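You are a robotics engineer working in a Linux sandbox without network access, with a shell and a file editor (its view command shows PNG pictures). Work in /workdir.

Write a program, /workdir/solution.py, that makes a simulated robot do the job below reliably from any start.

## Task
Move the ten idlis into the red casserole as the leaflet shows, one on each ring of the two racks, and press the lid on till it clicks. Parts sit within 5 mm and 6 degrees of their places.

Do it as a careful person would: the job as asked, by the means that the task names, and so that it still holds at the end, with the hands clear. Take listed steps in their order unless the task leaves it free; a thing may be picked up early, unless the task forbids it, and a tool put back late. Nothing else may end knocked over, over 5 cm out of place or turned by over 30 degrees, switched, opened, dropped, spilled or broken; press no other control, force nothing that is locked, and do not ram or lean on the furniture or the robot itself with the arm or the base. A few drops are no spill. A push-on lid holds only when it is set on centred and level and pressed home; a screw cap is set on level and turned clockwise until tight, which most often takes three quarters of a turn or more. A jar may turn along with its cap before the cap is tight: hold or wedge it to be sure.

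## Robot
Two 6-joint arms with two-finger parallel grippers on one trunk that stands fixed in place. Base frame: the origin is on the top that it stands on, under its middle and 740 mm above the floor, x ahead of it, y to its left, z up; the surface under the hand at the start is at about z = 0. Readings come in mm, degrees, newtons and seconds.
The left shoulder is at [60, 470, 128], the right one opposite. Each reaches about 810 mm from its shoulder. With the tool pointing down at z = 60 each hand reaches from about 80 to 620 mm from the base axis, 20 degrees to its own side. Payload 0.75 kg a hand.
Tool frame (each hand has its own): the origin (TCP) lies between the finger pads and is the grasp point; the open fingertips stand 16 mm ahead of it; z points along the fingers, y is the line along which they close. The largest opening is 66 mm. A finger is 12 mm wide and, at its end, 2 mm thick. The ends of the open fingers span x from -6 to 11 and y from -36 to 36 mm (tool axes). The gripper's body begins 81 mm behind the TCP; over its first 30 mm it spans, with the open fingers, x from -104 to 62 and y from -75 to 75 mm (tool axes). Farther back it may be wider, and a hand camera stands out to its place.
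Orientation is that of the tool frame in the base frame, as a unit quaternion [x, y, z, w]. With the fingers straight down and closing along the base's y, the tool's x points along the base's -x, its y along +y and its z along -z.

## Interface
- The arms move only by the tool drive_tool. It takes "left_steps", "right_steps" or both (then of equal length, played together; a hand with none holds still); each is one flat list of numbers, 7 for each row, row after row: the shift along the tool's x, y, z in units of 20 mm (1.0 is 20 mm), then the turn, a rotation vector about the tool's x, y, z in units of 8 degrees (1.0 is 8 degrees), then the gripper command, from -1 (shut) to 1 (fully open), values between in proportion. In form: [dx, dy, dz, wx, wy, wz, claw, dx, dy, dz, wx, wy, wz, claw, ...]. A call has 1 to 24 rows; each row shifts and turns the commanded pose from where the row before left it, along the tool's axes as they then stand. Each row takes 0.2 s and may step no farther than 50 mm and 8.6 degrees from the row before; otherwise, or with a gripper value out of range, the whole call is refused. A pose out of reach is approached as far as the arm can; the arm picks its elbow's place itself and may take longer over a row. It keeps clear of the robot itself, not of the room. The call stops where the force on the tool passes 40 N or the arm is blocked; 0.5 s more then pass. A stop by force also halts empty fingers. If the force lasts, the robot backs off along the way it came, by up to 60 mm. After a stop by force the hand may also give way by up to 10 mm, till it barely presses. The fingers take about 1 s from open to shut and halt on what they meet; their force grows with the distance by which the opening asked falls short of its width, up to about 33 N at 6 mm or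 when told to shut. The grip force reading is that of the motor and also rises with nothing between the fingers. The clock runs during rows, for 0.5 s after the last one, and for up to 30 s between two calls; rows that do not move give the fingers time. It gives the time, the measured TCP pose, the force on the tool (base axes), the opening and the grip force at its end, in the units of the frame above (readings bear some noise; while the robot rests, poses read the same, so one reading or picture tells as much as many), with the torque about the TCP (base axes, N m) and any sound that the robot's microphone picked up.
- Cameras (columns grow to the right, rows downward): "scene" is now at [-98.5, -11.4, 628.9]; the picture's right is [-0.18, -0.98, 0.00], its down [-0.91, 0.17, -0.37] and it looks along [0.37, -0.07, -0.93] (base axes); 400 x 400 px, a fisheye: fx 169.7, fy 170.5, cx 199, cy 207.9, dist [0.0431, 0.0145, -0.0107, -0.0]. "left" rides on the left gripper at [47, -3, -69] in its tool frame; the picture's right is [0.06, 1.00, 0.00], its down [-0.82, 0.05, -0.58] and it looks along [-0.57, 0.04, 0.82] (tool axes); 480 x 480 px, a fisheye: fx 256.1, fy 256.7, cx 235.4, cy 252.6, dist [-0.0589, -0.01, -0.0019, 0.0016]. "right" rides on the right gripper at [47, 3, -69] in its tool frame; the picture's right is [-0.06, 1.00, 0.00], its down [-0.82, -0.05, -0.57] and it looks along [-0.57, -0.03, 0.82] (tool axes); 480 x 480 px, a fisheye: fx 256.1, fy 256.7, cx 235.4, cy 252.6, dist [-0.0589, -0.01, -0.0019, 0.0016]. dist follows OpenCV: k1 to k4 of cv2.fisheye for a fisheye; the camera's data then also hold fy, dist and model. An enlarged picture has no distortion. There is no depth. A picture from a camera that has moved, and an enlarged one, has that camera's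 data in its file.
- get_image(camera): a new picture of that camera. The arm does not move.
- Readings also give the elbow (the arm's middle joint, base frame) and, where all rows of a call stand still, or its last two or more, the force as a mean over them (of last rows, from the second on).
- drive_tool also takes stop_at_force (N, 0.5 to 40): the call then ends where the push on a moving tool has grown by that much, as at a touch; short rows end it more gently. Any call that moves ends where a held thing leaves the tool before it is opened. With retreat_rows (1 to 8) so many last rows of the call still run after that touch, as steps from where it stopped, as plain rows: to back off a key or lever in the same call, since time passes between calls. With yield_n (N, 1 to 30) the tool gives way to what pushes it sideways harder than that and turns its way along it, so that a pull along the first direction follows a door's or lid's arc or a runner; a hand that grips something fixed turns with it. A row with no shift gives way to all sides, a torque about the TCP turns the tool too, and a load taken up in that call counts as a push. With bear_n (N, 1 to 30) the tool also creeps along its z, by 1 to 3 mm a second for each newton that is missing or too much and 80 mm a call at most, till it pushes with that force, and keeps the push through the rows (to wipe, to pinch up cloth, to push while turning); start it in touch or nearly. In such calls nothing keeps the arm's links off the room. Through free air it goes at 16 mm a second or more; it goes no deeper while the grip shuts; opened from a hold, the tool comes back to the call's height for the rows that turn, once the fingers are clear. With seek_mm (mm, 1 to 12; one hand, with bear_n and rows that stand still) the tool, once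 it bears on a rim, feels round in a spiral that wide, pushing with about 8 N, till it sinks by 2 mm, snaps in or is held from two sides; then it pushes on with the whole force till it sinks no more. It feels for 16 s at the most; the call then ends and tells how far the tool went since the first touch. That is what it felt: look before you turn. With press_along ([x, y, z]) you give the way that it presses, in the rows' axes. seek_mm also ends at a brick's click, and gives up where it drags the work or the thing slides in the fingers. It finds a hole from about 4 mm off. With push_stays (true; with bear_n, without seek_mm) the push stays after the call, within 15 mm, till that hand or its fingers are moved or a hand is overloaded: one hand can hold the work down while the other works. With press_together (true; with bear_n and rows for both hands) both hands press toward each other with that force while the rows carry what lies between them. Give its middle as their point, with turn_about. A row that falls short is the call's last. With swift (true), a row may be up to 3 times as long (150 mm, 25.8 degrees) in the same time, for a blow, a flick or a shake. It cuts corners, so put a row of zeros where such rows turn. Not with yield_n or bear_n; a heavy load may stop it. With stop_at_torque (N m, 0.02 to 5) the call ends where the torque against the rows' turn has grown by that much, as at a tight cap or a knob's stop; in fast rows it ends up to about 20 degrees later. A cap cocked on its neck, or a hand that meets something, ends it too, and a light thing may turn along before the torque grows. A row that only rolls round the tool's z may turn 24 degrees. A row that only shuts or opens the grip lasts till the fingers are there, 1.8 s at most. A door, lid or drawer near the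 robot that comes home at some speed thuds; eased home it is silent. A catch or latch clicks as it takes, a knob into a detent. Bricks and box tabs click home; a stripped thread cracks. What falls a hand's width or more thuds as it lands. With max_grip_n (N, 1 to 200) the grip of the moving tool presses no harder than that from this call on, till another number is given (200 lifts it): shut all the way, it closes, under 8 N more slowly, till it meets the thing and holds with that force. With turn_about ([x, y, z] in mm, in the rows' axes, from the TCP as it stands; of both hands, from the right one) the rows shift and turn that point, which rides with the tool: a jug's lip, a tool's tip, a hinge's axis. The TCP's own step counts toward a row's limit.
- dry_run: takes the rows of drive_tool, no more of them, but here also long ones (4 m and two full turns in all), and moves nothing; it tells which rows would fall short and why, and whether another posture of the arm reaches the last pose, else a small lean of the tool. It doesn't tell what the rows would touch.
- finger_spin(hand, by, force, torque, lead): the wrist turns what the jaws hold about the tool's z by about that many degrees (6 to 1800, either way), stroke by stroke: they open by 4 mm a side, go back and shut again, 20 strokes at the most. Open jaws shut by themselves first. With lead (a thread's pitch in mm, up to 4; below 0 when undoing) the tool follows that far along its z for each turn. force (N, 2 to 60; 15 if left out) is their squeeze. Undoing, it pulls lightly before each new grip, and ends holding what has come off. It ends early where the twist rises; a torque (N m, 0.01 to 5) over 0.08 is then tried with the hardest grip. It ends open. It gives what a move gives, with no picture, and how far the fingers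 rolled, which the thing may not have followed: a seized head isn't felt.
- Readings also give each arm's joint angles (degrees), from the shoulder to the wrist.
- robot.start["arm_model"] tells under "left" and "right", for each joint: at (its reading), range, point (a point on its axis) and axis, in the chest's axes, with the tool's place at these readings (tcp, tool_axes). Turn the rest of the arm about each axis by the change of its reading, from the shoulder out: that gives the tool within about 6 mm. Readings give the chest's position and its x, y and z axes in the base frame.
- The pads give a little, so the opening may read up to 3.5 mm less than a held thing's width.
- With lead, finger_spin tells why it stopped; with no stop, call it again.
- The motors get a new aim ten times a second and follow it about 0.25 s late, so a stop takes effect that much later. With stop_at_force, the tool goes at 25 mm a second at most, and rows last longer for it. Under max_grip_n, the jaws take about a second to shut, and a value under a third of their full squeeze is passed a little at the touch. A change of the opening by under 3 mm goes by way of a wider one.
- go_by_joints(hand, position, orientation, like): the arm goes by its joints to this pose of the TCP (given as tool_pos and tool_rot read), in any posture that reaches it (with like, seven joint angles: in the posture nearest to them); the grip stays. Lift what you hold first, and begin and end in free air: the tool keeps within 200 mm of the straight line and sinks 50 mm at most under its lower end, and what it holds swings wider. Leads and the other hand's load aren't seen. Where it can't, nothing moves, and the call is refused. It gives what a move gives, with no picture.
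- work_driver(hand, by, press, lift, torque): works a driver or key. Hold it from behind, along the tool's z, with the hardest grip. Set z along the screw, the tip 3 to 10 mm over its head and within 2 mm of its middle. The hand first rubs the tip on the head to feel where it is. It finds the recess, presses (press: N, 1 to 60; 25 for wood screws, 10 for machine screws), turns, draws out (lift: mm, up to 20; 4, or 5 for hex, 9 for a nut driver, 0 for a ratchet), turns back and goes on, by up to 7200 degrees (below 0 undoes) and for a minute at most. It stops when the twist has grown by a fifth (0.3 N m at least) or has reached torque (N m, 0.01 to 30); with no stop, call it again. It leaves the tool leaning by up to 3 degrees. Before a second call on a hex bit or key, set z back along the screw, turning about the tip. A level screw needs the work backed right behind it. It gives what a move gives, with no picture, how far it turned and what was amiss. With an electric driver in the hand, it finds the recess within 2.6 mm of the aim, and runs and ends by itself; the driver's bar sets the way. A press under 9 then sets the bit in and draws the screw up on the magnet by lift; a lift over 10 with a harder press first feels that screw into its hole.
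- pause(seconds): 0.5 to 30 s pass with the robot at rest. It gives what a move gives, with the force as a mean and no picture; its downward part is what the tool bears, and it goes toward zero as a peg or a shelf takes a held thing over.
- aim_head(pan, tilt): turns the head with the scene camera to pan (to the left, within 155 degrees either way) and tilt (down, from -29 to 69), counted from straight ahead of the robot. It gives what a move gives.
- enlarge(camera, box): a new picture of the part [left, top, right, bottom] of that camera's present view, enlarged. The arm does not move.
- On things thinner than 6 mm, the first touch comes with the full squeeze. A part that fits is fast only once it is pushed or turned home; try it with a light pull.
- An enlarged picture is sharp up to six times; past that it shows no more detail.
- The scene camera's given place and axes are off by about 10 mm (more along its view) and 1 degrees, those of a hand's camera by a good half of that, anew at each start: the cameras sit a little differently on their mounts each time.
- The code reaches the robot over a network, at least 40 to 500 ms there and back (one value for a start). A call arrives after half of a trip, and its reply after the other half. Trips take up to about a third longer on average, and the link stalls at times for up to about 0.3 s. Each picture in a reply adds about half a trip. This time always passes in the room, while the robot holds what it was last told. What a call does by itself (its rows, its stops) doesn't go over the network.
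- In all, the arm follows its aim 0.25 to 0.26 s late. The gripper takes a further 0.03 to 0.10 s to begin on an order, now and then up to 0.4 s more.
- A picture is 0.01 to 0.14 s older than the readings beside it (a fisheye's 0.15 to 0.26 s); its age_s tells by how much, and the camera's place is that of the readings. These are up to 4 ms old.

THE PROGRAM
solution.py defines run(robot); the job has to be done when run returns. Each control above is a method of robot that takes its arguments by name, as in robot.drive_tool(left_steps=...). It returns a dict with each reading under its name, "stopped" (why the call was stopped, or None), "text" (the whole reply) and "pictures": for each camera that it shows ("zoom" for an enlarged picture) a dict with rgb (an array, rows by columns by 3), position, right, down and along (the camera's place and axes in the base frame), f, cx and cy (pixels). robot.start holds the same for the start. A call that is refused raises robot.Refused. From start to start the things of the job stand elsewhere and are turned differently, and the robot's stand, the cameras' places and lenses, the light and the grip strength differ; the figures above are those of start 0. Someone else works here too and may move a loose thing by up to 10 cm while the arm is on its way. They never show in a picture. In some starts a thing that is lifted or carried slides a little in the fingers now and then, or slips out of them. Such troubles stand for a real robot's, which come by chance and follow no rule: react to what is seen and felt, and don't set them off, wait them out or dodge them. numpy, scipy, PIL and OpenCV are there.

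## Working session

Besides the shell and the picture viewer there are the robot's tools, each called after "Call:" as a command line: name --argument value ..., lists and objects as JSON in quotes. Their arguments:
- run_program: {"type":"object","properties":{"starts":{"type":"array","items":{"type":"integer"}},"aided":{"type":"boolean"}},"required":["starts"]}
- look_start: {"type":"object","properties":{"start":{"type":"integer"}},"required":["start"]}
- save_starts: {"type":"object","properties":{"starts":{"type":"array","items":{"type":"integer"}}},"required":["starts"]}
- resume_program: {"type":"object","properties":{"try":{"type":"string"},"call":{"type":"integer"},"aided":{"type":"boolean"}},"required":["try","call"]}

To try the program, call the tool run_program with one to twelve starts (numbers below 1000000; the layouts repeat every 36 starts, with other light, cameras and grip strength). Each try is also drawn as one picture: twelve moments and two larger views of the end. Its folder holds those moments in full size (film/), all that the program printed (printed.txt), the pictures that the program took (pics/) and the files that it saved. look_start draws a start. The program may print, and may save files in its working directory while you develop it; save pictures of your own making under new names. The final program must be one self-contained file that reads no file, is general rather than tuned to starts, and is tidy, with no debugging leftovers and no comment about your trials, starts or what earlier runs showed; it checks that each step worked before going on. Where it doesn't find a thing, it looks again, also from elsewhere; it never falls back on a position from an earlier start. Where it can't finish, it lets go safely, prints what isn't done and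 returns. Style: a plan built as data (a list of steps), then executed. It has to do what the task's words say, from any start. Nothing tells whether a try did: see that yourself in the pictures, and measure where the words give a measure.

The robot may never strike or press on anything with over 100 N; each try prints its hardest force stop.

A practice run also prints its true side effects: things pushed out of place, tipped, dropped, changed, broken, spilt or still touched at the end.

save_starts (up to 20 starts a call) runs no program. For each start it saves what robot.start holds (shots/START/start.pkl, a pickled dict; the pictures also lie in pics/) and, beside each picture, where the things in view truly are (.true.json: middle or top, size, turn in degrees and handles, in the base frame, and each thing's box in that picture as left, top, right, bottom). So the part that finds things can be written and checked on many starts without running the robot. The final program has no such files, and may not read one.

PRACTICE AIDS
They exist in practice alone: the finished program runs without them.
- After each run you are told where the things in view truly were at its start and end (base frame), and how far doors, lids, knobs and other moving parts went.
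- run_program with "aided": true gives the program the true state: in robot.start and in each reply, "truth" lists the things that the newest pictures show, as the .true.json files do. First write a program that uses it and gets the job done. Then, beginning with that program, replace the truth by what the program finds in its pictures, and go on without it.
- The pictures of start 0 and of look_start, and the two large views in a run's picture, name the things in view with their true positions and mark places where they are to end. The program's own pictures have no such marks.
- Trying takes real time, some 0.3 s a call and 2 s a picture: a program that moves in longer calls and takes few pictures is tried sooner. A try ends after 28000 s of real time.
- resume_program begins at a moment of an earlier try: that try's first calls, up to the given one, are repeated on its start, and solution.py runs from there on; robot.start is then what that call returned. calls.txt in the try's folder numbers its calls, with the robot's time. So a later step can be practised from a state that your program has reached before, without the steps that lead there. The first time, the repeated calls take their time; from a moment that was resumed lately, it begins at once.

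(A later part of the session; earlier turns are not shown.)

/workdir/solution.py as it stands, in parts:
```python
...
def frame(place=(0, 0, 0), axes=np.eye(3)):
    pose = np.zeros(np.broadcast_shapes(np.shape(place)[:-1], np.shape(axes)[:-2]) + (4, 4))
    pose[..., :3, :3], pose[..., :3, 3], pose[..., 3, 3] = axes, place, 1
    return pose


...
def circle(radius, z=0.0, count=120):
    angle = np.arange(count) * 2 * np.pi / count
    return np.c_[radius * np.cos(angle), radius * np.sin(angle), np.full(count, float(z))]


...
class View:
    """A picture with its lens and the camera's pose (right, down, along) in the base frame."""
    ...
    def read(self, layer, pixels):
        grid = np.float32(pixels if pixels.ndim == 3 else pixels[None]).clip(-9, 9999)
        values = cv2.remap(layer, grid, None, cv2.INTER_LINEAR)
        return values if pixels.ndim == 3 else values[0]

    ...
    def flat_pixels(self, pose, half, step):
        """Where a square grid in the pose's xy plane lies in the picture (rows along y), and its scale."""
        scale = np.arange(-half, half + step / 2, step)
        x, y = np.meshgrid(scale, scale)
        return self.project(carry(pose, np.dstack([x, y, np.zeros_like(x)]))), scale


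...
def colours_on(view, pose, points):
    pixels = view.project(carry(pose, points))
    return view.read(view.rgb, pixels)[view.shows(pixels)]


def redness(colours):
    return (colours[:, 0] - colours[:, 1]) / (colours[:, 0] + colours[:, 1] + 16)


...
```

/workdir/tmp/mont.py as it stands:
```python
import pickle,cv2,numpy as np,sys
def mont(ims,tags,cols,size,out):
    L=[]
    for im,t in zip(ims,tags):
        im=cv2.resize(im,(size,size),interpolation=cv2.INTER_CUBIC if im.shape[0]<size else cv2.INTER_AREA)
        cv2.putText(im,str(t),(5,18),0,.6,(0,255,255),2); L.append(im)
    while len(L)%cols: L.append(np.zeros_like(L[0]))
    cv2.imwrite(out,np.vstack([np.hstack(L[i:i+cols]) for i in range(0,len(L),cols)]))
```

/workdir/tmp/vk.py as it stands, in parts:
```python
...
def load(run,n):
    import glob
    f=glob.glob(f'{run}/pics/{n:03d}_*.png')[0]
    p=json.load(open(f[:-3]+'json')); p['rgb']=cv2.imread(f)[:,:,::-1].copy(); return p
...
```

Call:
run_program --starts '[128,129,130,131,132,133,134,135,136,137,138,139]' --aided false

```text
start 128: the program ran to its end; ended at 880 s after 443 calls; force stops 0; side effects: none; picture: runs/039_start128/film.png
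truly, at the start (base frame, mm): red casserole middle [261.0, -152.0, 45.0], turned -91.0 degrees; small rack middle [321.0, -409.0, 16.0], turned -96.0 degrees; small idli middle [238.0, 254.0, 12.0], turned 79.0 degrees; small idli middle [124.0, 40.0, 12.0], turned 159.0 degrees; small idli middle [266.0, 141.0, 17.0], turned 44.0 degrees; small idli middle [232.0, 18.0, 14.0], turned 98.0 degrees; small idli middle [334.0, 47.0, 17.0], turned 178.0 degrees; large rack middle [609.0, -507.0, 16.0], turned -101.0 degrees; small idli middle [728.0, 213.0, 12.0], turned -12.0 degrees; small idli middle [524.0, 292.0, 17.0], turned -48.0 degrees; small idli middle [354.0, 301.0, 12.0], turned 127.0 degrees; small idli middle [571.0, 411.0, 12.0], turned -150.0 degrees; small idli middle [491.0, -38.0, 12.0], turned 36.0 degrees; red lid middle [281.0, -681.0, 27.0], turned -87.0 degrees; muslin-lined steamer plate middle [315.0, 105.0, 17.0], turned -90.0 degrees; muslin-lined steamer plate middle [505.0, 235.0, 17.0], turned -90.0 degrees
truly, at the end (base frame, mm): red casserole middle [260.0, -152.0, 45.0], turned -91.0 degrees; large rack middle [261.0, -153.0, 62.0], turned -20.0 degrees; small idli middle [278.0, -214.0, 63.0], turned -113.0 degrees; small idli middle [211.0, -115.0, 63.0], turned 50.0 degrees; red lid middle [260.0, -152.0, 109.0], turned 14.0 degrees; muslin-lined steamer plate middle [505.0, 235.0, 17.0], turned -90.0 degrees; muslin-lined steamer plate middle [315.0, 105.0, 17.0], turned -90.0 degrees

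start 129: the program ran to its end; ended at 902 s after 536 calls; force stops 0; side effects: none; picture: runs/039_start129/film.png
truly, at the start (base frame, mm): red casserole middle [346.0, -101.0, 45.0], turned -93.0 degrees; small rack middle [339.0, -371.0, 16.0], turned -88.0 degrees; small idli middle [376.0, 155.0, 17.0], turned -90.0 degrees; small idli middle [334.0, 212.0, 17.0], turned -23.0 degrees; small idli middle [140.0, 306.0, 12.0], turned -21.0 degrees; small idli middle [145.0, 81.0, 12.0], turned -10.0 degrees; small idli middle [424.0, 81.0, 12.0], turned 92.0 degrees; large rack middle [603.0, -424.0, 16.0], turned 5.0 degrees; small idli middle [506.0, 84.0, 12.0], turned 141.0 degrees; small idli middle [335.0, 308.0, 12.0], turned 101.0 degrees; small idli middle [479.0, 402.0, 14.0], turned -101.0 degrees; small idli middle [456.0, 249.0, 17.0], turned 86.0 degrees; small idli middle [682.0, 329.0, 12.0], turned -44.0 degrees; red lid middle [275.0, -642.0, 27.0], turned 90.0 degrees; muslin-lined steamer plate middle [315.0, 155.0, 17.0], turned -90.0 degrees; leaflet middle [667.0, -58.0, 133.0], turned -87.0 degrees
truly, at the end (base frame, mm): red casserole middle [254.0, -95.0, 45.0], turned -94.0 degrees; large rack middle [253.0, -96.0, 62.0], turned 54.0 degrees; small idli middle [201.0, -58.0, 63.0], turned 134.0 degrees; small idli middle [271.0, -155.0, 63.0], turned -104.0 degrees; red lid middle [254.0, -95.0, 109.0], turned -167.0 degrees; muslin-lined steamer plate middle [505.0, 285.0, 17.0], turned -90.0 degrees; muslin-lined steamer plate middle [316.0, 155.0, 17.0], turned -90.0 degrees
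While trying to find the things and calibrate the arms: the casserole has been moved
While trying to lay idli 3 of 5 on the large rack: the left hand does not get down to its place

start 130: the program ran to its end; ended at 961 s after 517 calls; force stops 0; side effects: none; picture: runs/039_start130/film.png
truly, at the start (base frame, mm): red casserole middle [366.0, -145.0, 45.0], turned -91.0 degrees; small rack middle [281.0, -395.0, 16.0], turned 84.0 degrees; small idli middle [376.0, 105.0, 17.0], turned -90.0 degrees; small idli middle [334.0, 162.0, 17.0], turned -23.0 degrees; small idli middle [164.0, 158.0, 12.0], turned -83.0 degrees; small idli middle [266.0, 69.0, 17.0], turned 111.0 degrees; small idli middle [108.0, -2.0, 12.0], turned -129.0 degrees; large rack middle [620.0, -581.0, 16.0], turned -102.0 degrees; small idli middle [224.0, 314.0, 12.0], turned -153.0 degrees; small idli middle [714.0, 298.0, 12.0], turned -79.0 degrees; small idli middle [529.0, 81.0, 12.0], turned -74.0 degrees; small idli middle [627.0, 129.0, 12.0], turned 155.0 degrees; small idli middle [387.0, 328.0, 12.0], turned 136.0 degrees; red lid middle [306.0, -683.0, 27.0], turned 3.0 degrees; muslin-lined steamer plate middle [505.0, 235.0, 17.0], turned -90.0 degrees; muslin-lined steamer plate middle [315.0, 105.0, 17.0], turned -90.0 degrees
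truly, at the end (base frame, mm): red casserole middle [366.0, -145.0, 45.0], turned -91.0 degrees; large rack middle [364.0, -145.0, 62.0], turned -18.0 degrees; small idli middle [313.0, -107.0, 63.0], turned 136.0 degrees; small idli middle [427.0, -144.0, 63.0], turned 35.0 degrees; small idli middle [312.0, -182.0, 63.0], turned -44.0 degrees; red lid middle [366.0, -145.0, 110.0], turned 94.0 degrees; muslin-lined steamer plate middle [505.0, 235.0, 17.0], turned -90.0 degrees; muslin-lined steamer plate middle [315.0, 105.0, 17.0], turned -90.0 degrees

start 131: the program ran to its end; ended at 858 s after 546 calls; force stops 0; side effects: none; picture: runs/039_start131/film.png
truly, at the start (base frame, mm): red casserole middle [379.0, -38.0, 45.0], turned -93.0 degrees; small rack middle [328.0, -314.0, 16.0], turned -88.0 degrees; small idli middle [375.0, 205.0, 17.0], turned -90.0 degrees; small idli middle [196.0, 334.0, 12.0], turned -82.0 degrees; small idli middle [88.0, 131.0, 12.0], turned 24.0 degrees; small idli middle [266.0, 169.0, 17.0], turned 111.0 degrees; small idli middle [98.0, -3.0, 12.0], turned 156.0 degrees; large rack middle [598.0, -385.0, 16.0], turned -106.0 degrees; small idli middle [658.0, 300.0, 12.0], turned 106.0 degrees; small idli middle [295.0, 380.0, 12.0], turned -177.0 degrees; small idli middle [343.0, 476.0, 12.0], turned 93.0 degrees; small idli middle [482.0, 154.0, 12.0], turned -90.0 degrees; small idli middle [387.0, 350.0, 14.0], turned -173.0 degrees; red lid middle [273.0, -588.0, 27.0], turned -84.0 degrees; muslin-lined steamer plate middle [315.0, 205.0, 17.0], turned -90.0 degrees; muslin-lined steamer plate middle [505.0, 335.0, 17.0], turned -90.0 degrees
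truly, at the end (base frame, mm): red casserole middle [379.0, -38.0, 45.0], turned -93.0 degrees; small idli middle [326.0, -3.0, 63.0], turned -88.0 degrees; large rack middle [377.0, -39.0, 62.0], turned -90.0 degrees; small idli middle [440.0, -39.0, 63.0], turned -110.0 degrees; small idli middle [326.0, -77.0, 63.0], turned 159.0 degrees; red lid middle [379.0, -38.0, 109.0], turned 0.0 degrees; muslin-lined steamer plate middle [505.0, 335.0, 17.0], turned -90.0 degrees; muslin-lined steamer plate middle [315.0, 205.0, 17.0], turned -90.0 degrees

start 132: the program ran to its end; ended at 889 s after 527 calls; force stops 0; side effects: none; picture: runs/039_start132/film.png
truly, at the start (base frame, mm): red casserole middle [350.0, -150.0, 45.0], turned -90.0 degrees; small rack middle [268.0, -391.0, 16.0], turned -179.0 degrees; small idli middle [376.0, 105.0, 17.0], turned -90.0 degrees; small idli middle [326.0, 293.0, 12.0], turned 33.0 degrees; small idli middle [194.0, 220.0, 12.0], turned -171.0 degrees; small idli middle [148.0, 54.0, 12.0], turned 176.0 degrees; small idli middle [129.0, -64.0, 12.0], turned 99.0 degrees; large rack middle [632.0, -522.0, 16.0], turned 76.0 degrees; small idli middle [666.0, 222.0, 12.0], turned 130.0 degrees; small idli middle [469.0, 55.0, 12.0], turned 7.0 degrees; small idli middle [685.0, 340.0, 12.0], turned 4.0 degrees; small idli middle [488.0, 404.0, 12.0], turned 0.0 degrees; small idli middle [652.0, 136.0, 12.0], turned 108.0 degrees; red lid middle [296.0, -671.0, 27.0], turned -77.0 degrees; muslin-lined steamer plate middle [315.0, 105.0, 17.0], turned -90.0 degrees; muslin-lined steamer plate middle [505.0, 235.0, 17.0], turned -90.0 degrees
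truly, at the end (base frame, mm): red casserole middle [350.0, -150.0, 45.0], turned -90.0 degrees; small idli middle [300.0, -113.0, 63.0], turned -46.0 degrees; large rack middle [352.0, -150.0, 62.0], turned 127.0 degrees; small idli middle [417.0, -150.0, 63.0], turned 135.0 degrees; small idli middle [302.0, -189.0, 63.0], turned 169.0 degrees; red lid middle [350.0, -150.0, 109.0], turned 8.0 degrees; muslin-lined steamer plate middle [505.0, 235.0, 17.0], turned -90.0 degrees; muslin-lined steamer plate middle [314.0, 105.0, 17.0], turned -90.0 degrees
While trying to lay idli 3 of 5 on the small rack: the idli is not to be seen at its place on the rack
While trying to lay idli 2 of 5 on the large rack: the idli is not to be seen at its place on the rack

start 133: the program ran to its end; ended at 840 s after 490 calls; force stops 0; side effects: none; picture: runs/039_start133/film.png
truly, at the start (base frame, mm): red casserole middle [372.0, -140.0, 45.0], turned -85.0 degrees; small rack middle [260.0, -440.0, 16.0], turned 100.0 degrees; small idli middle [116.0, 76.0, 12.0], turned -116.0 degrees; small idli middle [483.0, 85.0, 12.0], turned 33.0 degrees; small idli middle [157.0, 223.0, 12.0], turned 98.0 degrees; small idli middle [266.0, 69.0, 17.0], turned 111.0 degrees; small idli middle [147.0, -228.0, 12.0], turned 163.0 degrees; large rack middle [557.0, -541.0, 16.0], turned 168.0 degrees; small idli middle [653.0, 189.0, 12.0], turned 28.0 degrees; small idli middle [462.0, 401.0, 12.0], turned -173.0 degrees; small idli middle [456.0, 270.0, 17.0], turned 19.0 degrees; small idli middle [256.0, 290.0, 12.0], turned 117.0 degrees; small idli middle [524.0, 177.0, 17.0], turned 153.0 degrees; red lid middle [236.0, -712.0, 27.0],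 turned -87.0 degrees; muslin-lined steamer plate middle [315.0, 105.0, 17.0], turned -90.0 degrees; muslin-lined steamer plate middle [505.0, 235.0, 17.0], turned -90.0 degrees
truly, at the end (base frame, mm): red casserole middle [372.0, -139.0, 45.0], turned -85.0 degrees; small idli middle [318.0, -104.0, 63.0], turned -27.0 degrees; large rack middle [370.0, -141.0, 62.0], turned -161.0 degrees; small idli middle [434.0, -139.0, 63.0], turned -142.0 degrees; small idli middle [321.0, -180.0, 63.0], turned -177.0 degrees; red lid middle [372.0, -139.0, 109.0], turned 16.0 degrees; muslin-lined steamer plate middle [505.0, 235.0, 17.0], turned -90.0 degrees; muslin-lined steamer plate middle [314.0, 106.0, 17.0], turned -90.0 degrees

start 134: the program ran to its end; ended at 988 s after 549 calls; force stops 0; side effects: none; picture: runs/039_start134/film.png
truly, at the start (base frame, mm): red casserole middle [350.0, -150.0, 45.0], turned -90.0 degrees; small rack middle [264.0, -420.0, 16.0], turned 173.0 degrees; small idli middle [375.0, 105.0, 17.0], turned -90.0 degrees; small idli middle [172.0, 205.0, 12.0], turned -148.0 degrees; small idli middle [471.0, 50.0, 12.0], turned -108.0 degrees; small idli middle [133.0, 27.0, 12.0], turned 153.0 degrees; small idli middle [335.0, 223.0, 14.0], turned -25.0 degrees; large rack middle [636.0, -455.0, 16.0], turned 175.0 degrees; small idli middle [674.0, 167.0, 12.0], turned 15.0 degrees; small idli middle [422.0, 424.0, 12.0], turned 79.0 degrees; small idli middle [456.0, 271.0, 17.0], turned 19.0 degrees; small idli middle [456.0, 199.0, 17.0], turned 86.0 degrees; small idli middle [660.0, 328.0, 12.0], turned -44.0 degrees; red lid middle [268.0, -717.0, 27.0], turned 74.0 degrees; muslin-lined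 steamer plate middle [505.0, 235.0, 17.0], turned -90.0 degrees; muslin-lined steamer plate middle [315.0, 105.0, 17.0], turned -90.0 degrees
truly, at the end (base frame, mm): red casserole middle [273.0, -117.0, 45.0], turned -89.0 degrees; large rack middle [273.0, -119.0, 62.0], turned -162.0 degrees; small idli middle [222.0, -81.0, 63.0], turned 134.0 degrees; small idli middle [293.0, -179.0, 63.0], turned -121.0 degrees; red lid middle [273.0, -117.0, 109.0], turned -178.0 degrees; muslin-lined steamer plate middle [505.0, 235.0, 17.0], turned -90.0 degrees; muslin-lined steamer plate middle [315.0, 105.0, 17.0], turned -90.0 degrees
While trying to set the small rack on the casserole's floor: the casserole has been moved

start 135: the program ran to its end; ended at 829 s after 527 calls; force stops 0; side effects: none; picture: runs/039_start135/film.png
truly, at the start (base frame, mm): red casserole middle [350.0, -150.0, 45.0], turned -90.0 degrees; small rack middle [331.0, -400.0, 16.0], turned -91.0 degrees; small idli middle [494.0, 39.0, 12.0], turned -154.0 degrees; small idli middle [334.0, 163.0, 17.0], turned -23.0 degrees; small idli middle [111.0, 146.0, 12.0], turned 132.0 degrees; small idli middle [165.0, -137.0, 12.0], turned 66.0 degrees; small idli middle [521.0, -98.0, 12.0], turned -91.0 degrees; large rack middle [602.0, -543.0, 16.0], turned -58.0 degrees; small idli middle [652.0, 294.0, 12.0], turned -1.0 degrees; small idli middle [293.0, 405.0, 12.0], turned -36.0 degrees; small idli middle [707.0, 161.0, 12.0], turned -126.0 degrees; small idli middle [201.0, 258.0, 12.0], turned 37.0 degrees; small idli middle [589.0, 377.0, 12.0], turned -93.0 degrees; red lid middle [248.0, -672.0, 27.0], turned -81.0 degrees; muslin-lined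 steamer plate middle [315.0, 105.0, 17.0], turned -90.0 degrees; muslin-lined steamer plate middle [505.0, 235.0, 17.0], turned -90.0 degrees
truly, at the end (base frame, mm): red casserole middle [350.0, -150.0, 45.0], turned -90.0 degrees; large rack middle [351.0, -150.0, 62.0], turned -18.0 degrees; small idli middle [300.0, -114.0, 63.0], turned -132.0 degrees; small idli middle [300.0, -188.0, 63.0], turned -70.0 degrees; small idli middle [370.0, -212.0, 63.0], turned -33.0 degrees; red lid middle [350.0, -150.0, 109.0], turned 15.0 degrees; muslin-lined steamer plate middle [505.0, 235.0, 17.0], turned -90.0 degrees; muslin-lined steamer plate middle [315.0, 105.0, 17.0], turned -90.0 degrees

start 136: the program ran to its end; ended at 1139 s after 581 calls; force stops 0; side effects: none; picture: runs/039_start136/film.png
truly, at the start (base frame, mm): red casserole middle [363.0, -43.0, 45.0], turned -85.0 degrees; small rack middle [336.0, -304.0, 16.0], turned -94.0 degrees; small idli middle [280.0, 355.0, 12.0], turned -175.0 degrees; small idli middle [334.0, 262.0, 17.0], turned -23.0 degrees; small idli middle [96.0, 178.0, 12.0], turned 171.0 degrees; small idli middle [117.0, -14.0, 12.0], turned -36.0 degrees; small idli middle [334.0, 147.0, 17.0], turned 178.0 degrees; large rack middle [602.0, -468.0, 16.0], turned -21.0 degrees; small idli middle [646.0, 386.0, 12.0], turned 10.0 degrees; small idli middle [513.0, 153.0, 12.0], turned 86.0 degrees; small idli middle [405.0, 495.0, 12.0], turned 113.0 degrees; small idli middle [456.0, 299.0, 17.0], turned 86.0 degrees; small idli middle [694.0, 238.0, 12.0], turned 13.0 degrees; red lid middle [258.0, -550.0, 27.0], turned -90.0 degrees; muslin-lined steamer plate middle [315.0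, 205.0, 17.0], turned -90.0 degrees; muslin-lined steamer plate middle [505.0, 335.0, 17.0], turned -90.0 degrees
truly, at the end (base frame, mm): red casserole middle [363.0, -43.0, 45.0], turned -85.0 degrees; small idli middle [312.0, -6.0, 63.0], turned 100.0 degrees; large rack middle [363.0, -42.0, 62.0], turned 54.0 degrees; small idli middle [425.0, -43.0, 63.0], turned 154.0 degrees; small idli middle [312.0, -81.0, 63.0], turned 68.0 degrees; red lid middle [363.0, -43.0, 109.0], turned -14.0 degrees; muslin-lined steamer plate middle [505.0, 335.0, 17.0], turned -90.0 degrees; muslin-lined steamer plate middle [315.0, 205.0, 17.0], turned -90.0 degrees
While trying to lay idli 2 of 5 on the large rack: the left hand does not get down to its place

start 137: the program ran to its end; ended at 856 s after 543 calls; force stops 0; side effects: none; picture: runs/039_start137/film.png
truly, at the start (base frame, mm): red casserole middle [374.0, -150.0, 45.0], turned -92.0 degrees; small rack middle [281.0, -418.0, 16.0], turned -86.0 degrees; small idli middle [376.0, 105.0, 17.0], turned -90.0 degrees; small idli middle [117.0, -116.0, 12.0], turned 39.0 degrees; small idli middle [354.0, 247.0, 12.0], turned -95.0 degrees; small idli middle [444.0, 25.0, 12.0], turned 14.0 degrees; small idli middle [138.0, 116.0, 12.0], turned 96.0 degrees; large rack middle [609.0, -539.0, 16.0], turned 15.0 degrees; small idli middle [643.0, 130.0, 12.0], turned -54.0 degrees; small idli middle [394.0, 350.0, 12.0], turned 29.0 degrees; small idli middle [703.0, 234.0, 12.0], turned 73.0 degrees; small idli middle [483.0, 108.0, 12.0], turned 104.0 degrees; small idli middle [556.0, 397.0, 12.0], turned 7.0 degrees; red lid middle [287.0, -724.0, 27.0], turned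 -105.0 degrees; muslin-lined steamer plate middle [315.0, 105.0, 17.0], turned -90.0 degrees; muslin-lined steamer plate middle [505.0, 235.0, 17.0], turned -90.0 degrees
truly, at the end (base frame, mm): red casserole middle [375.0, -150.0, 45.0], turned -92.0 degrees; large rack middle [376.0, -149.0, 62.0], turned 54.0 degrees; small idli middle [327.0, -188.0, 63.0], turned 27.0 degrees; small idli middle [440.0, -147.0, 63.0], turned -107.0 degrees; small idli middle [325.0, -112.0, 63.0], turned 81.0 degrees; red lid middle [375.0, -150.0, 109.0], turned -14.0 degrees; muslin-lined steamer plate middle [505.0, 235.0, 17.0], turned -90.0 degrees; muslin-lined steamer plate middle [315.0, 105.0, 17.0], turned -90.0 degrees
While trying to lay idli 2 of 5 on the small rack: the idli is not where it was
While trying to lay idli 4 of 5 on the large rack: the left hand does not get down to its place

start 138: the program ran to its end; ended at 819 s after 511 calls; force stops 0; side effects: none; picture: runs/039_start138/film.png
truly, at the start (base frame, mm): red casserole middle [376.0, -151.0, 45.0], turned -89.0 degrees; small rack middle [236.0, -437.0, 16.0], turned -172.0 degrees; small idli middle [199.0, -118.0, 12.0], turned 119.0 degrees; small idli middle [98.0, 176.0, 12.0], turned 6.0 degrees; small idli middle [70.0, -92.0, 12.0], turned 173.0 degrees; small idli middle [284.0, 285.0, 12.0], turned -106.0 degrees; small idli middle [104.0, 3.0, 12.0], turned -58.0 degrees; large rack middle [580.0, -551.0, 16.0], turned -4.0 degrees; small idli middle [565.0, 98.0, 12.0], turned 167.0 degrees; small idli middle [408.0, 400.0, 12.0], turned -92.0 degrees; small idli middle [707.0, 258.0, 12.0], turned 55.0 degrees; small idli middle [364.0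, 312.0, 12.0], turned -92.0 degrees; small idli middle [458.0, 37.0, 12.0], turned -165.0 degrees; red lid middle [264.0, -745.0, 27.0], turned -79.0 degrees; muslin-lined steamer plate middle [315.0, 105.0, 17.0], turned -90.0 degrees; leaflet middle [618.0, -180.0, 133.0], turned -88.0 degrees
truly, at the end (base frame, mm): red casserole middle [376.0, -151.0, 45.0], turned -89.0 degrees; large rack middle [376.0, -153.0, 62.0], turned 54.0 degrees; small idli middle [324.0, -192.0, 63.0], turned 4.0 degrees; small idli middle [439.0, -154.0, 63.0], turned -154.0 degrees; small idli middle [324.0, -117.0, 63.0], turned -165.0 degrees; red lid middle [375.0, -151.0, 110.0], turned 18.0 degrees; muslin-lined steamer plate middle [505.0, 235.0, 17.0], turned -90.0 degrees; muslin-lined steamer plate middle [315.0, 105.0, 17.0], turned -90.0 degrees
While trying to lay idli 2 of 5 on the small rack: the ring of the small rack is not to be seen where it was

start 139: the program ran to its end; ended at 1116 s after 600 calls; force stops 0; side effects: none; picture: runs/039_start139/film.png
truly, at the start (base frame, mm): red casserole middle [368.0, -40.0, 45.0], turned -85.0 degrees; small rack middle [221.0, -311.0, 16.0], turned -81.0 degrees; small idli middle [90.0, 180.0, 12.0], turned 71.0 degrees; small idli middle [347.0, 351.0, 12.0], turned 92.0 degrees; small idli middle [329.0, 148.0, 17.0], turned 46.0 degrees; small idli middle [155.0, 49.0, 12.0], turned -160.0 degrees; small idli middle [458.0, 147.0, 12.0], turned -89.0 degrees; large rack middle [608.0, -438.0, 16.0], turned -142.0 degrees; small idli middle [729.0, 351.0, 12.0], turned -36.0 degrees; small idli middle [663.0, 253.0, 12.0], turned -31.0 degrees; small idli middle [531.0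, 138.0, 12.0], turned -86.0 degrees; small idli middle [491.0, 512.0, 12.0], turned -175.0 degrees; small idli middle [561.0, 330.0, 18.0], turned 92.0 degrees; red lid middle [304.0, -585.0, 27.0], turned 89.0 degrees; muslin-lined steamer plate middle [315.0, 205.0, 17.0], turned -90.0 degrees; leaflet middle [669.0, -30.0, 133.0], turned -90.0 degrees
truly, at the end (base frame, mm): red casserole middle [368.0, -40.0, 45.0], turned -85.0 degrees; small idli middle [318.0, -2.0, 63.0], turned 47.0 degrees; large rack middle [369.0, -39.0, 62.0], turned -91.0 degrees; small idli middle [432.0, -41.0, 63.0], turned 133.0 degrees; small idli middle [317.0, -77.0, 63.0], turned 104.0 degrees; red lid middle [368.0, -40.0, 109.0], turned 167.0 degrees; muslin-lined steamer plate middle [505.0, 335.0, 17.0], turned -90.0 degrees; muslin-lined steamer plate middle [315.0, 205.0, 17.0], turned -90.0 degrees
While trying to lay idli 2 of 5 on the large rack: the idli is not to be seen at its place on the rack
```

```bash
cd /workdir && md5sum solution.py runs/039_start128/solution.py && cat > tmp/tiers.py <<'EOF'
import sys, glob, json; sys.path.insert(0,'/workdir/tmp'); sys.path.insert(0,'/workdir')
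from mont import *
import solution as S
POT={128:(260,-152),129:(254,-95),130:(366,-145),131:(379,-38),132:(350,-150),133:(372,-139),134:(273,-117),135:(350,-150),136:(363,-43),137:(375,-150),138:(376,-151),139:(368,-40)}
ims=[]; tags=[]
for s,p in POT.items():
    got={}
    for f in sorted(glob.glob(f'/workdir/runs/039_start{s}/pics/*_right.json'), key=lambda f:int(f.split('/')[-1].split('_')[0])):
        j=json.load(open(f)); e=np.array(j['position'])
        if e[2]<225 or np.hypot(*(e[:2]-p))>75: continue
        j['rgb']=cv2.imread(f[:-4]+'png')[...,::-1]; v=S.View(j)
        mid=S.frame([*p,55]); ring=S.colours_on(v,mid,S.circle(70,0,40))
        if len(ring)<10 or np.median(S.redness(ring))>0.2: continue
        px,_=v.flat_pixels(mid,135,0.9); flat=np.uint8(v.read(v.rgb,px).clip(0,255))
        c=flat[100:200,100:200].reshape(-1,3).astype(float); red=(S.redness(c)>0.3).sum()>60
        got['large' if red else 'small']=(flat[::-1,:,::-1].copy(),f.split('/')[-1][:3])
    for k in ('small','large'): ims.append(got[k][0]); tags.append(f'{s} {k} {got[k][1]}')
mont(ims,tags,6,250,'/workdir/tmp/a.png')
EOF
python tmp/tiers.py
```

```text
983e86d807097091506e677e98f80733  solution.py
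983e86d807097091506e677e98f80733  runs/039_start128/solution.py
```

View /workdir/tmp/a.png

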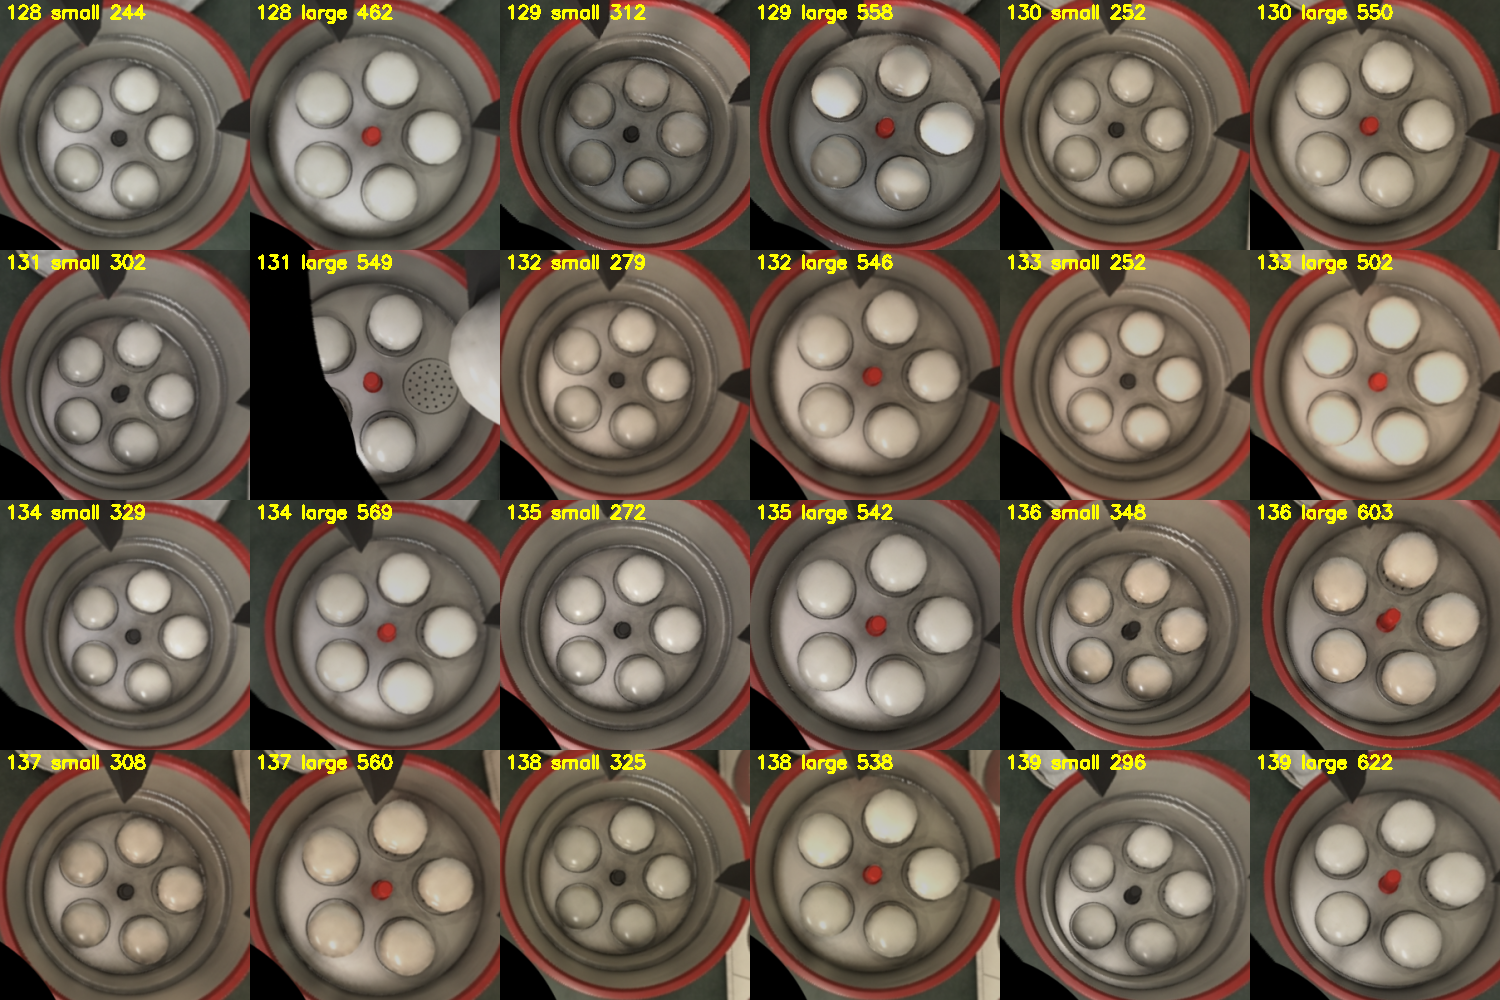

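```bash
cd /workdir && md5sum solution.py old/final_b.py && wc -l solution.py && cat tmp/near.py tmp/pm.py && python tmp/near.py 039_start131 379,-38,60 549 700
```

```text
983e86d807097091506e677e98f80733  solution.py
983e86d807097091506e677e98f80733  old/final_b.py
1915 solution.py
import sys, glob, json, numpy as np
run=sys.argv[1]; P=np.array([float(x) for x in sys.argv[2].split(',')]); lo=int(sys.argv[3]); hi=int(sys.argv[4])
for f in sorted(glob.glob(f'/workdir/runs/{run}/pics/*.json'), key=lambda f:int(f.split('/')[-1].split('_')[0])):
    n=int(f.split('/')[-1].split('_')[0])
    if 'zoom' in f or 'scene' in f or not lo<=n<=hi: continue
    j=json.load(open(f)); d=P-np.array(j['position']); a=np.degrees(np.arccos(d@np.array(j['along'])/np.linalg.norm(d)))
    if a<50 and np.linalg.norm(d)<400: print(f.split('/')[-1], np.round(j['position']), round(np.linalg.norm(d)), round(a))
import sys, glob; sys.path.insert(0,'/workdir/tmp')
from mont import *
import cv2
run=sys.argv[1]; fs=[]
for n in sys.argv[2].split(','):
    fs+=sorted(glob.glob(f'/workdir/runs/{run}/pics/{int(n):03d}_*.png'))
cols=int(sys.argv[3]) if len(sys.argv)>3 else 4; size=int(sys.argv[4]) if len(sys.argv)>4 else 360
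mont([cv2.imread(f) for f in fs],[f.split('/')[-1] for f in fs],min(cols,len(fs)),size,'/workdir/tmp/a.png')
549_right.json [386. -68. 226.] 169 47
558_right.json [386. -65. 223.] 166 48
560_right.json [331. -98. 256.] 211 21
576_right.json [337. -80. 257.] 205 27
583_right.json [345. -83. 266.] 214 29
585_right.json [347. -85. 267.] 214 26
```

```bash
cd /workdir && ls; ls -d */039* 2>/dev/null; cat $(ls -d */039_start131)/printed.txt
```

```text
build.sh
old
pics
runs
shots
solution.py
src
start0
tmp
runs/039_start128
runs/039_start129
runs/039_start130
runs/039_start131
runs/039_start132
runs/039_start133
runs/039_start134
runs/039_start135
runs/039_start136
runs/039_start137
runs/039_start138
runs/039_start139
```

```bash
cd /workdir && python tmp/pm.py 039_start131 558,560,576,585 4 420
```

```text
(no output)
```

View /workdir/tmp/a.png

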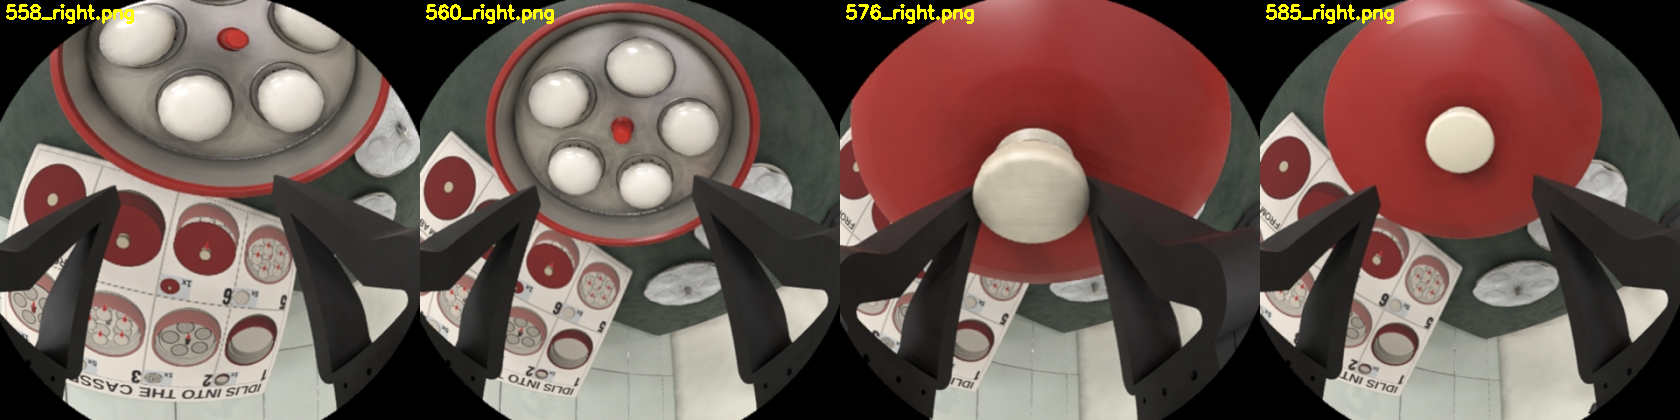

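```bash
cd /workdir && python -m py_compile solution.py && echo compiled; grep -n -i -E "open\(|imwrite|imread|pickle|truth|np\.save|np\.load|debug|LOG|trial|earlier run|start [0-9]" solution.py | head; grep -n "^import\|^from" solution.py; for d in runs/039_*; do echo "== $d"; cat $d/printed.txt; grep -c -i click $d/calls.txt; done; tail -70 solution.py
```

```text
compiled
376:    grey = np.log(view.read(view.rgb.mean(axis=2), pixels) + 8)
378:    around = cv2.morphologyEx(fine, cv2.MORPH_CLOSE, cv2.getStructuringElement(cv2.MORPH_ELLIPSE, (11, 11)))
736:    dents = cv2.morphologyEx(np.log(view.read(view.layer(kind.tint), pixels) + 8), cv2.MORPH_BLACKHAT, np.ones((5, 5)))
791:    half, layer = LEAFLET_WIDTH / 2, np.log(cv2.GaussianBlur(view.layer(BRIGHT), (0, 0), 1.0) + 8)
833:    grey = np.log(view.layer(IDLI.tint) + 8)
834:    spots = np.float32(cv2.morphologyEx(grey, cv2.MORPH_BLACKHAT, np.ones((5, 5))) > 0.08)
7:import copy
8:import itertools
9:from collections import Counter
10:from dataclasses import dataclass
11:from typing import Callable, NamedTuple
13:import cv2
14:import numpy as np
15:from scipy import ndimage, spatial
16:from scipy.spatial.transform import Rotation
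== runs/039_start128
0
== runs/039_start129
While trying to find the things and calibrate the arms: the casserole has been moved
While trying to lay idli 3 of 5 on the large rack: the left hand does not get down to its place
0
== runs/039_start130
0
== runs/039_start131
0
== runs/039_start132
While trying to lay idli 3 of 5 on the small rack: the idli is not to be seen at its place on the rack
While trying to lay idli 2 of 5 on the large rack: the idli is not to be seen at its place on the rack
0
== runs/039_start133
0
== runs/039_start134
While trying to set the small rack on the casserole's floor: the casserole has been moved
0
== runs/039_start135
0
== runs/039_start136
While trying to lay idli 2 of 5 on the large rack: the left hand does not get down to its place
0
== runs/039_start137
While trying to lay idli 2 of 5 on the small rack: the idli is not where it was
While trying to lay idli 4 of 5 on the large rack: the left hand does not get down to its place
0
== runs/039_start138
While trying to lay idli 2 of 5 on the small rack: the ring of the small rack is not to be seen where it was
0
== runs/039_start139
While trying to lay idli 2 of 5 on the large rack: the idli is not to be seen at its place on the rack
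0
            if pose is not None:
                world.things = [thing for thing in world.things if thing.kind is not kind] + [Thing(kind, pose)]
                if tilt_of(pose) > 3 or pose[2, 3] > 6:
                    self.pick(self.right, world.the(kind), BY_KNOB_CRAMPED)
                    self.set_aside(self.right)
                return

    def recover(self):
        self.clear_hands()
        if self.world.calibrated:
            self.world.survey(self.overview())
            if self.dropped:
                self.retrieve(self.dropped.kind, self.dropped.pose)
                self.dropped = None
            self.inspect()


# ---------------------------------------------------------------- the plan

class Step(NamedTuple):
    title: str
    action: Callable   # a method of Job
    goal: Callable     # a method of World that tells whether the step is done
    details: tuple = ()


def tier(kind, where):
    return [Step(f"set the {kind.name} {where}", Job.seat, World.is_seated, (kind,)),
            *[Step(f"lay idli {count} of 5 on the {kind.name}", Job.lay_idli, World.bears, (kind, count))
              for count in range(1, 6)]]


PLAN = [
    Step("find the things and calibrate the arms", Job.prepare, World.is_calibrated),
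    *tier(SMALL_RACK, "on the casserole's floor"),
    *tier(LARGE_RACK, "on the casserole's ledge"),
    Step("set the lid on", Job.seat, World.is_seated, (LID,)),
    Step("press the lid till it clicks", Job.press_lid, World.has_clicked),
]
ATTEMPTS = 20  # for each step, counting the recoveries in between
MISHAPS = (Trouble, LookupError, ValueError, cv2.error)  # the last three: a picture that makes no sense


def undone(world):
    return [step for step in PLAN if not step.goal(world, *step.details)]


def run(robot):
    """Always works on the first step whose goal is not met, so that whatever has come undone is done again."""
    job, attempts, upset = Job(robot), Counter(), False
    while undone(job.world) and attempts[undone(job.world)[0]] < ATTEMPTS:
        step = undone(job.world)[0]
        attempts[step] += 1
        try:
            if upset:
                job.recover()
            else:
                step.action(job, *step.details)
            upset = False
        except (*MISHAPS, robot.Refused) as trouble:
            print(f"While trying to {step.title}: {trouble}")
            upset = True
    for _ in range(3):
        try:
            job.clear_hands()
            break
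        except (*MISHAPS, robot.Refused) as trouble:
            print(f"While clearing the hands: {trouble}")
    for step in undone(job.world):
        print(f"Not done: {step.title}")
```

```bash
cd /workdir && grep -n -i "click" solution.py; sed -n "$(grep -n 'def press_lid' solution.py | cut -d: -f1),+32p" solution.py
```

```text
1036:    def has_clicked(self):
1037:        return any("snap" in sound or "click" in sound for hand in self.hands for sound in hand.sounds)
1810:            if not world.has_clicked():
1814:        if not world.has_clicked():
1817:            raise Trouble("the lid did not click")
1883:    Step("press the lid till it clicks", Job.press_lid, World.has_clicked),
    def press_lid(self):
        """Presses on the lid's knob with the shut fingertips."""
        world, hand, lid = self.world, self.right, self.world.the(LID)
        yaw, pitch = np.meshgrid(YAWS, (0, 7, 14, 21))
        poses = tool_at(carry(lid.pose, KNOB_TOP), tool_axes(heading_of(hand.pose) + yaw, pitch), FINGERTIPS[:3, 3])
        top = best_pose(world, hand, poses, abs(yaw) / 100 + pitch / 20, (0, 60), leave_out=lid)
        if top is None:
            raise Trouble("the lid's knob is out of reach")
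        self.travel(hand, raised(top, 50))
        world.locate(hand.look(), lid)
        if not world.is_seated(LID):
            raise Trouble("the lid is not centred on the casserole")
        hand.set_opening(0)
        hand.lower(tool_at(carry(lid.pose, KNOB_TOP + [0, 0, 3]), top[:3, :3], FINGERTIPS[:3, 3]), [(10, 1.5)])
        for force in (26, 30):
            if not world.has_clicked():
                hand.press(force)
        hand.back_off(45)
        hand.set_opening(FULL_OPENING)
        if not world.has_clicked():
            self.pick(hand, lid, BY_KNOB)
            self.set_aside(hand)
            raise Trouble("the lid did not click")

    # ---- after a mishap, and at the end

    def clear_hands(self):
        """Brings both hands to rest, open; what they still hold goes onto the table."""
        world, reply = self.world, self.robot.pause(seconds=1.5)
        for hand in world.hands:
            hand.note(reply)
            if hand.held and not hand.grips(hand.held.kind):
                if hand.held.kind is not IDLI:
```

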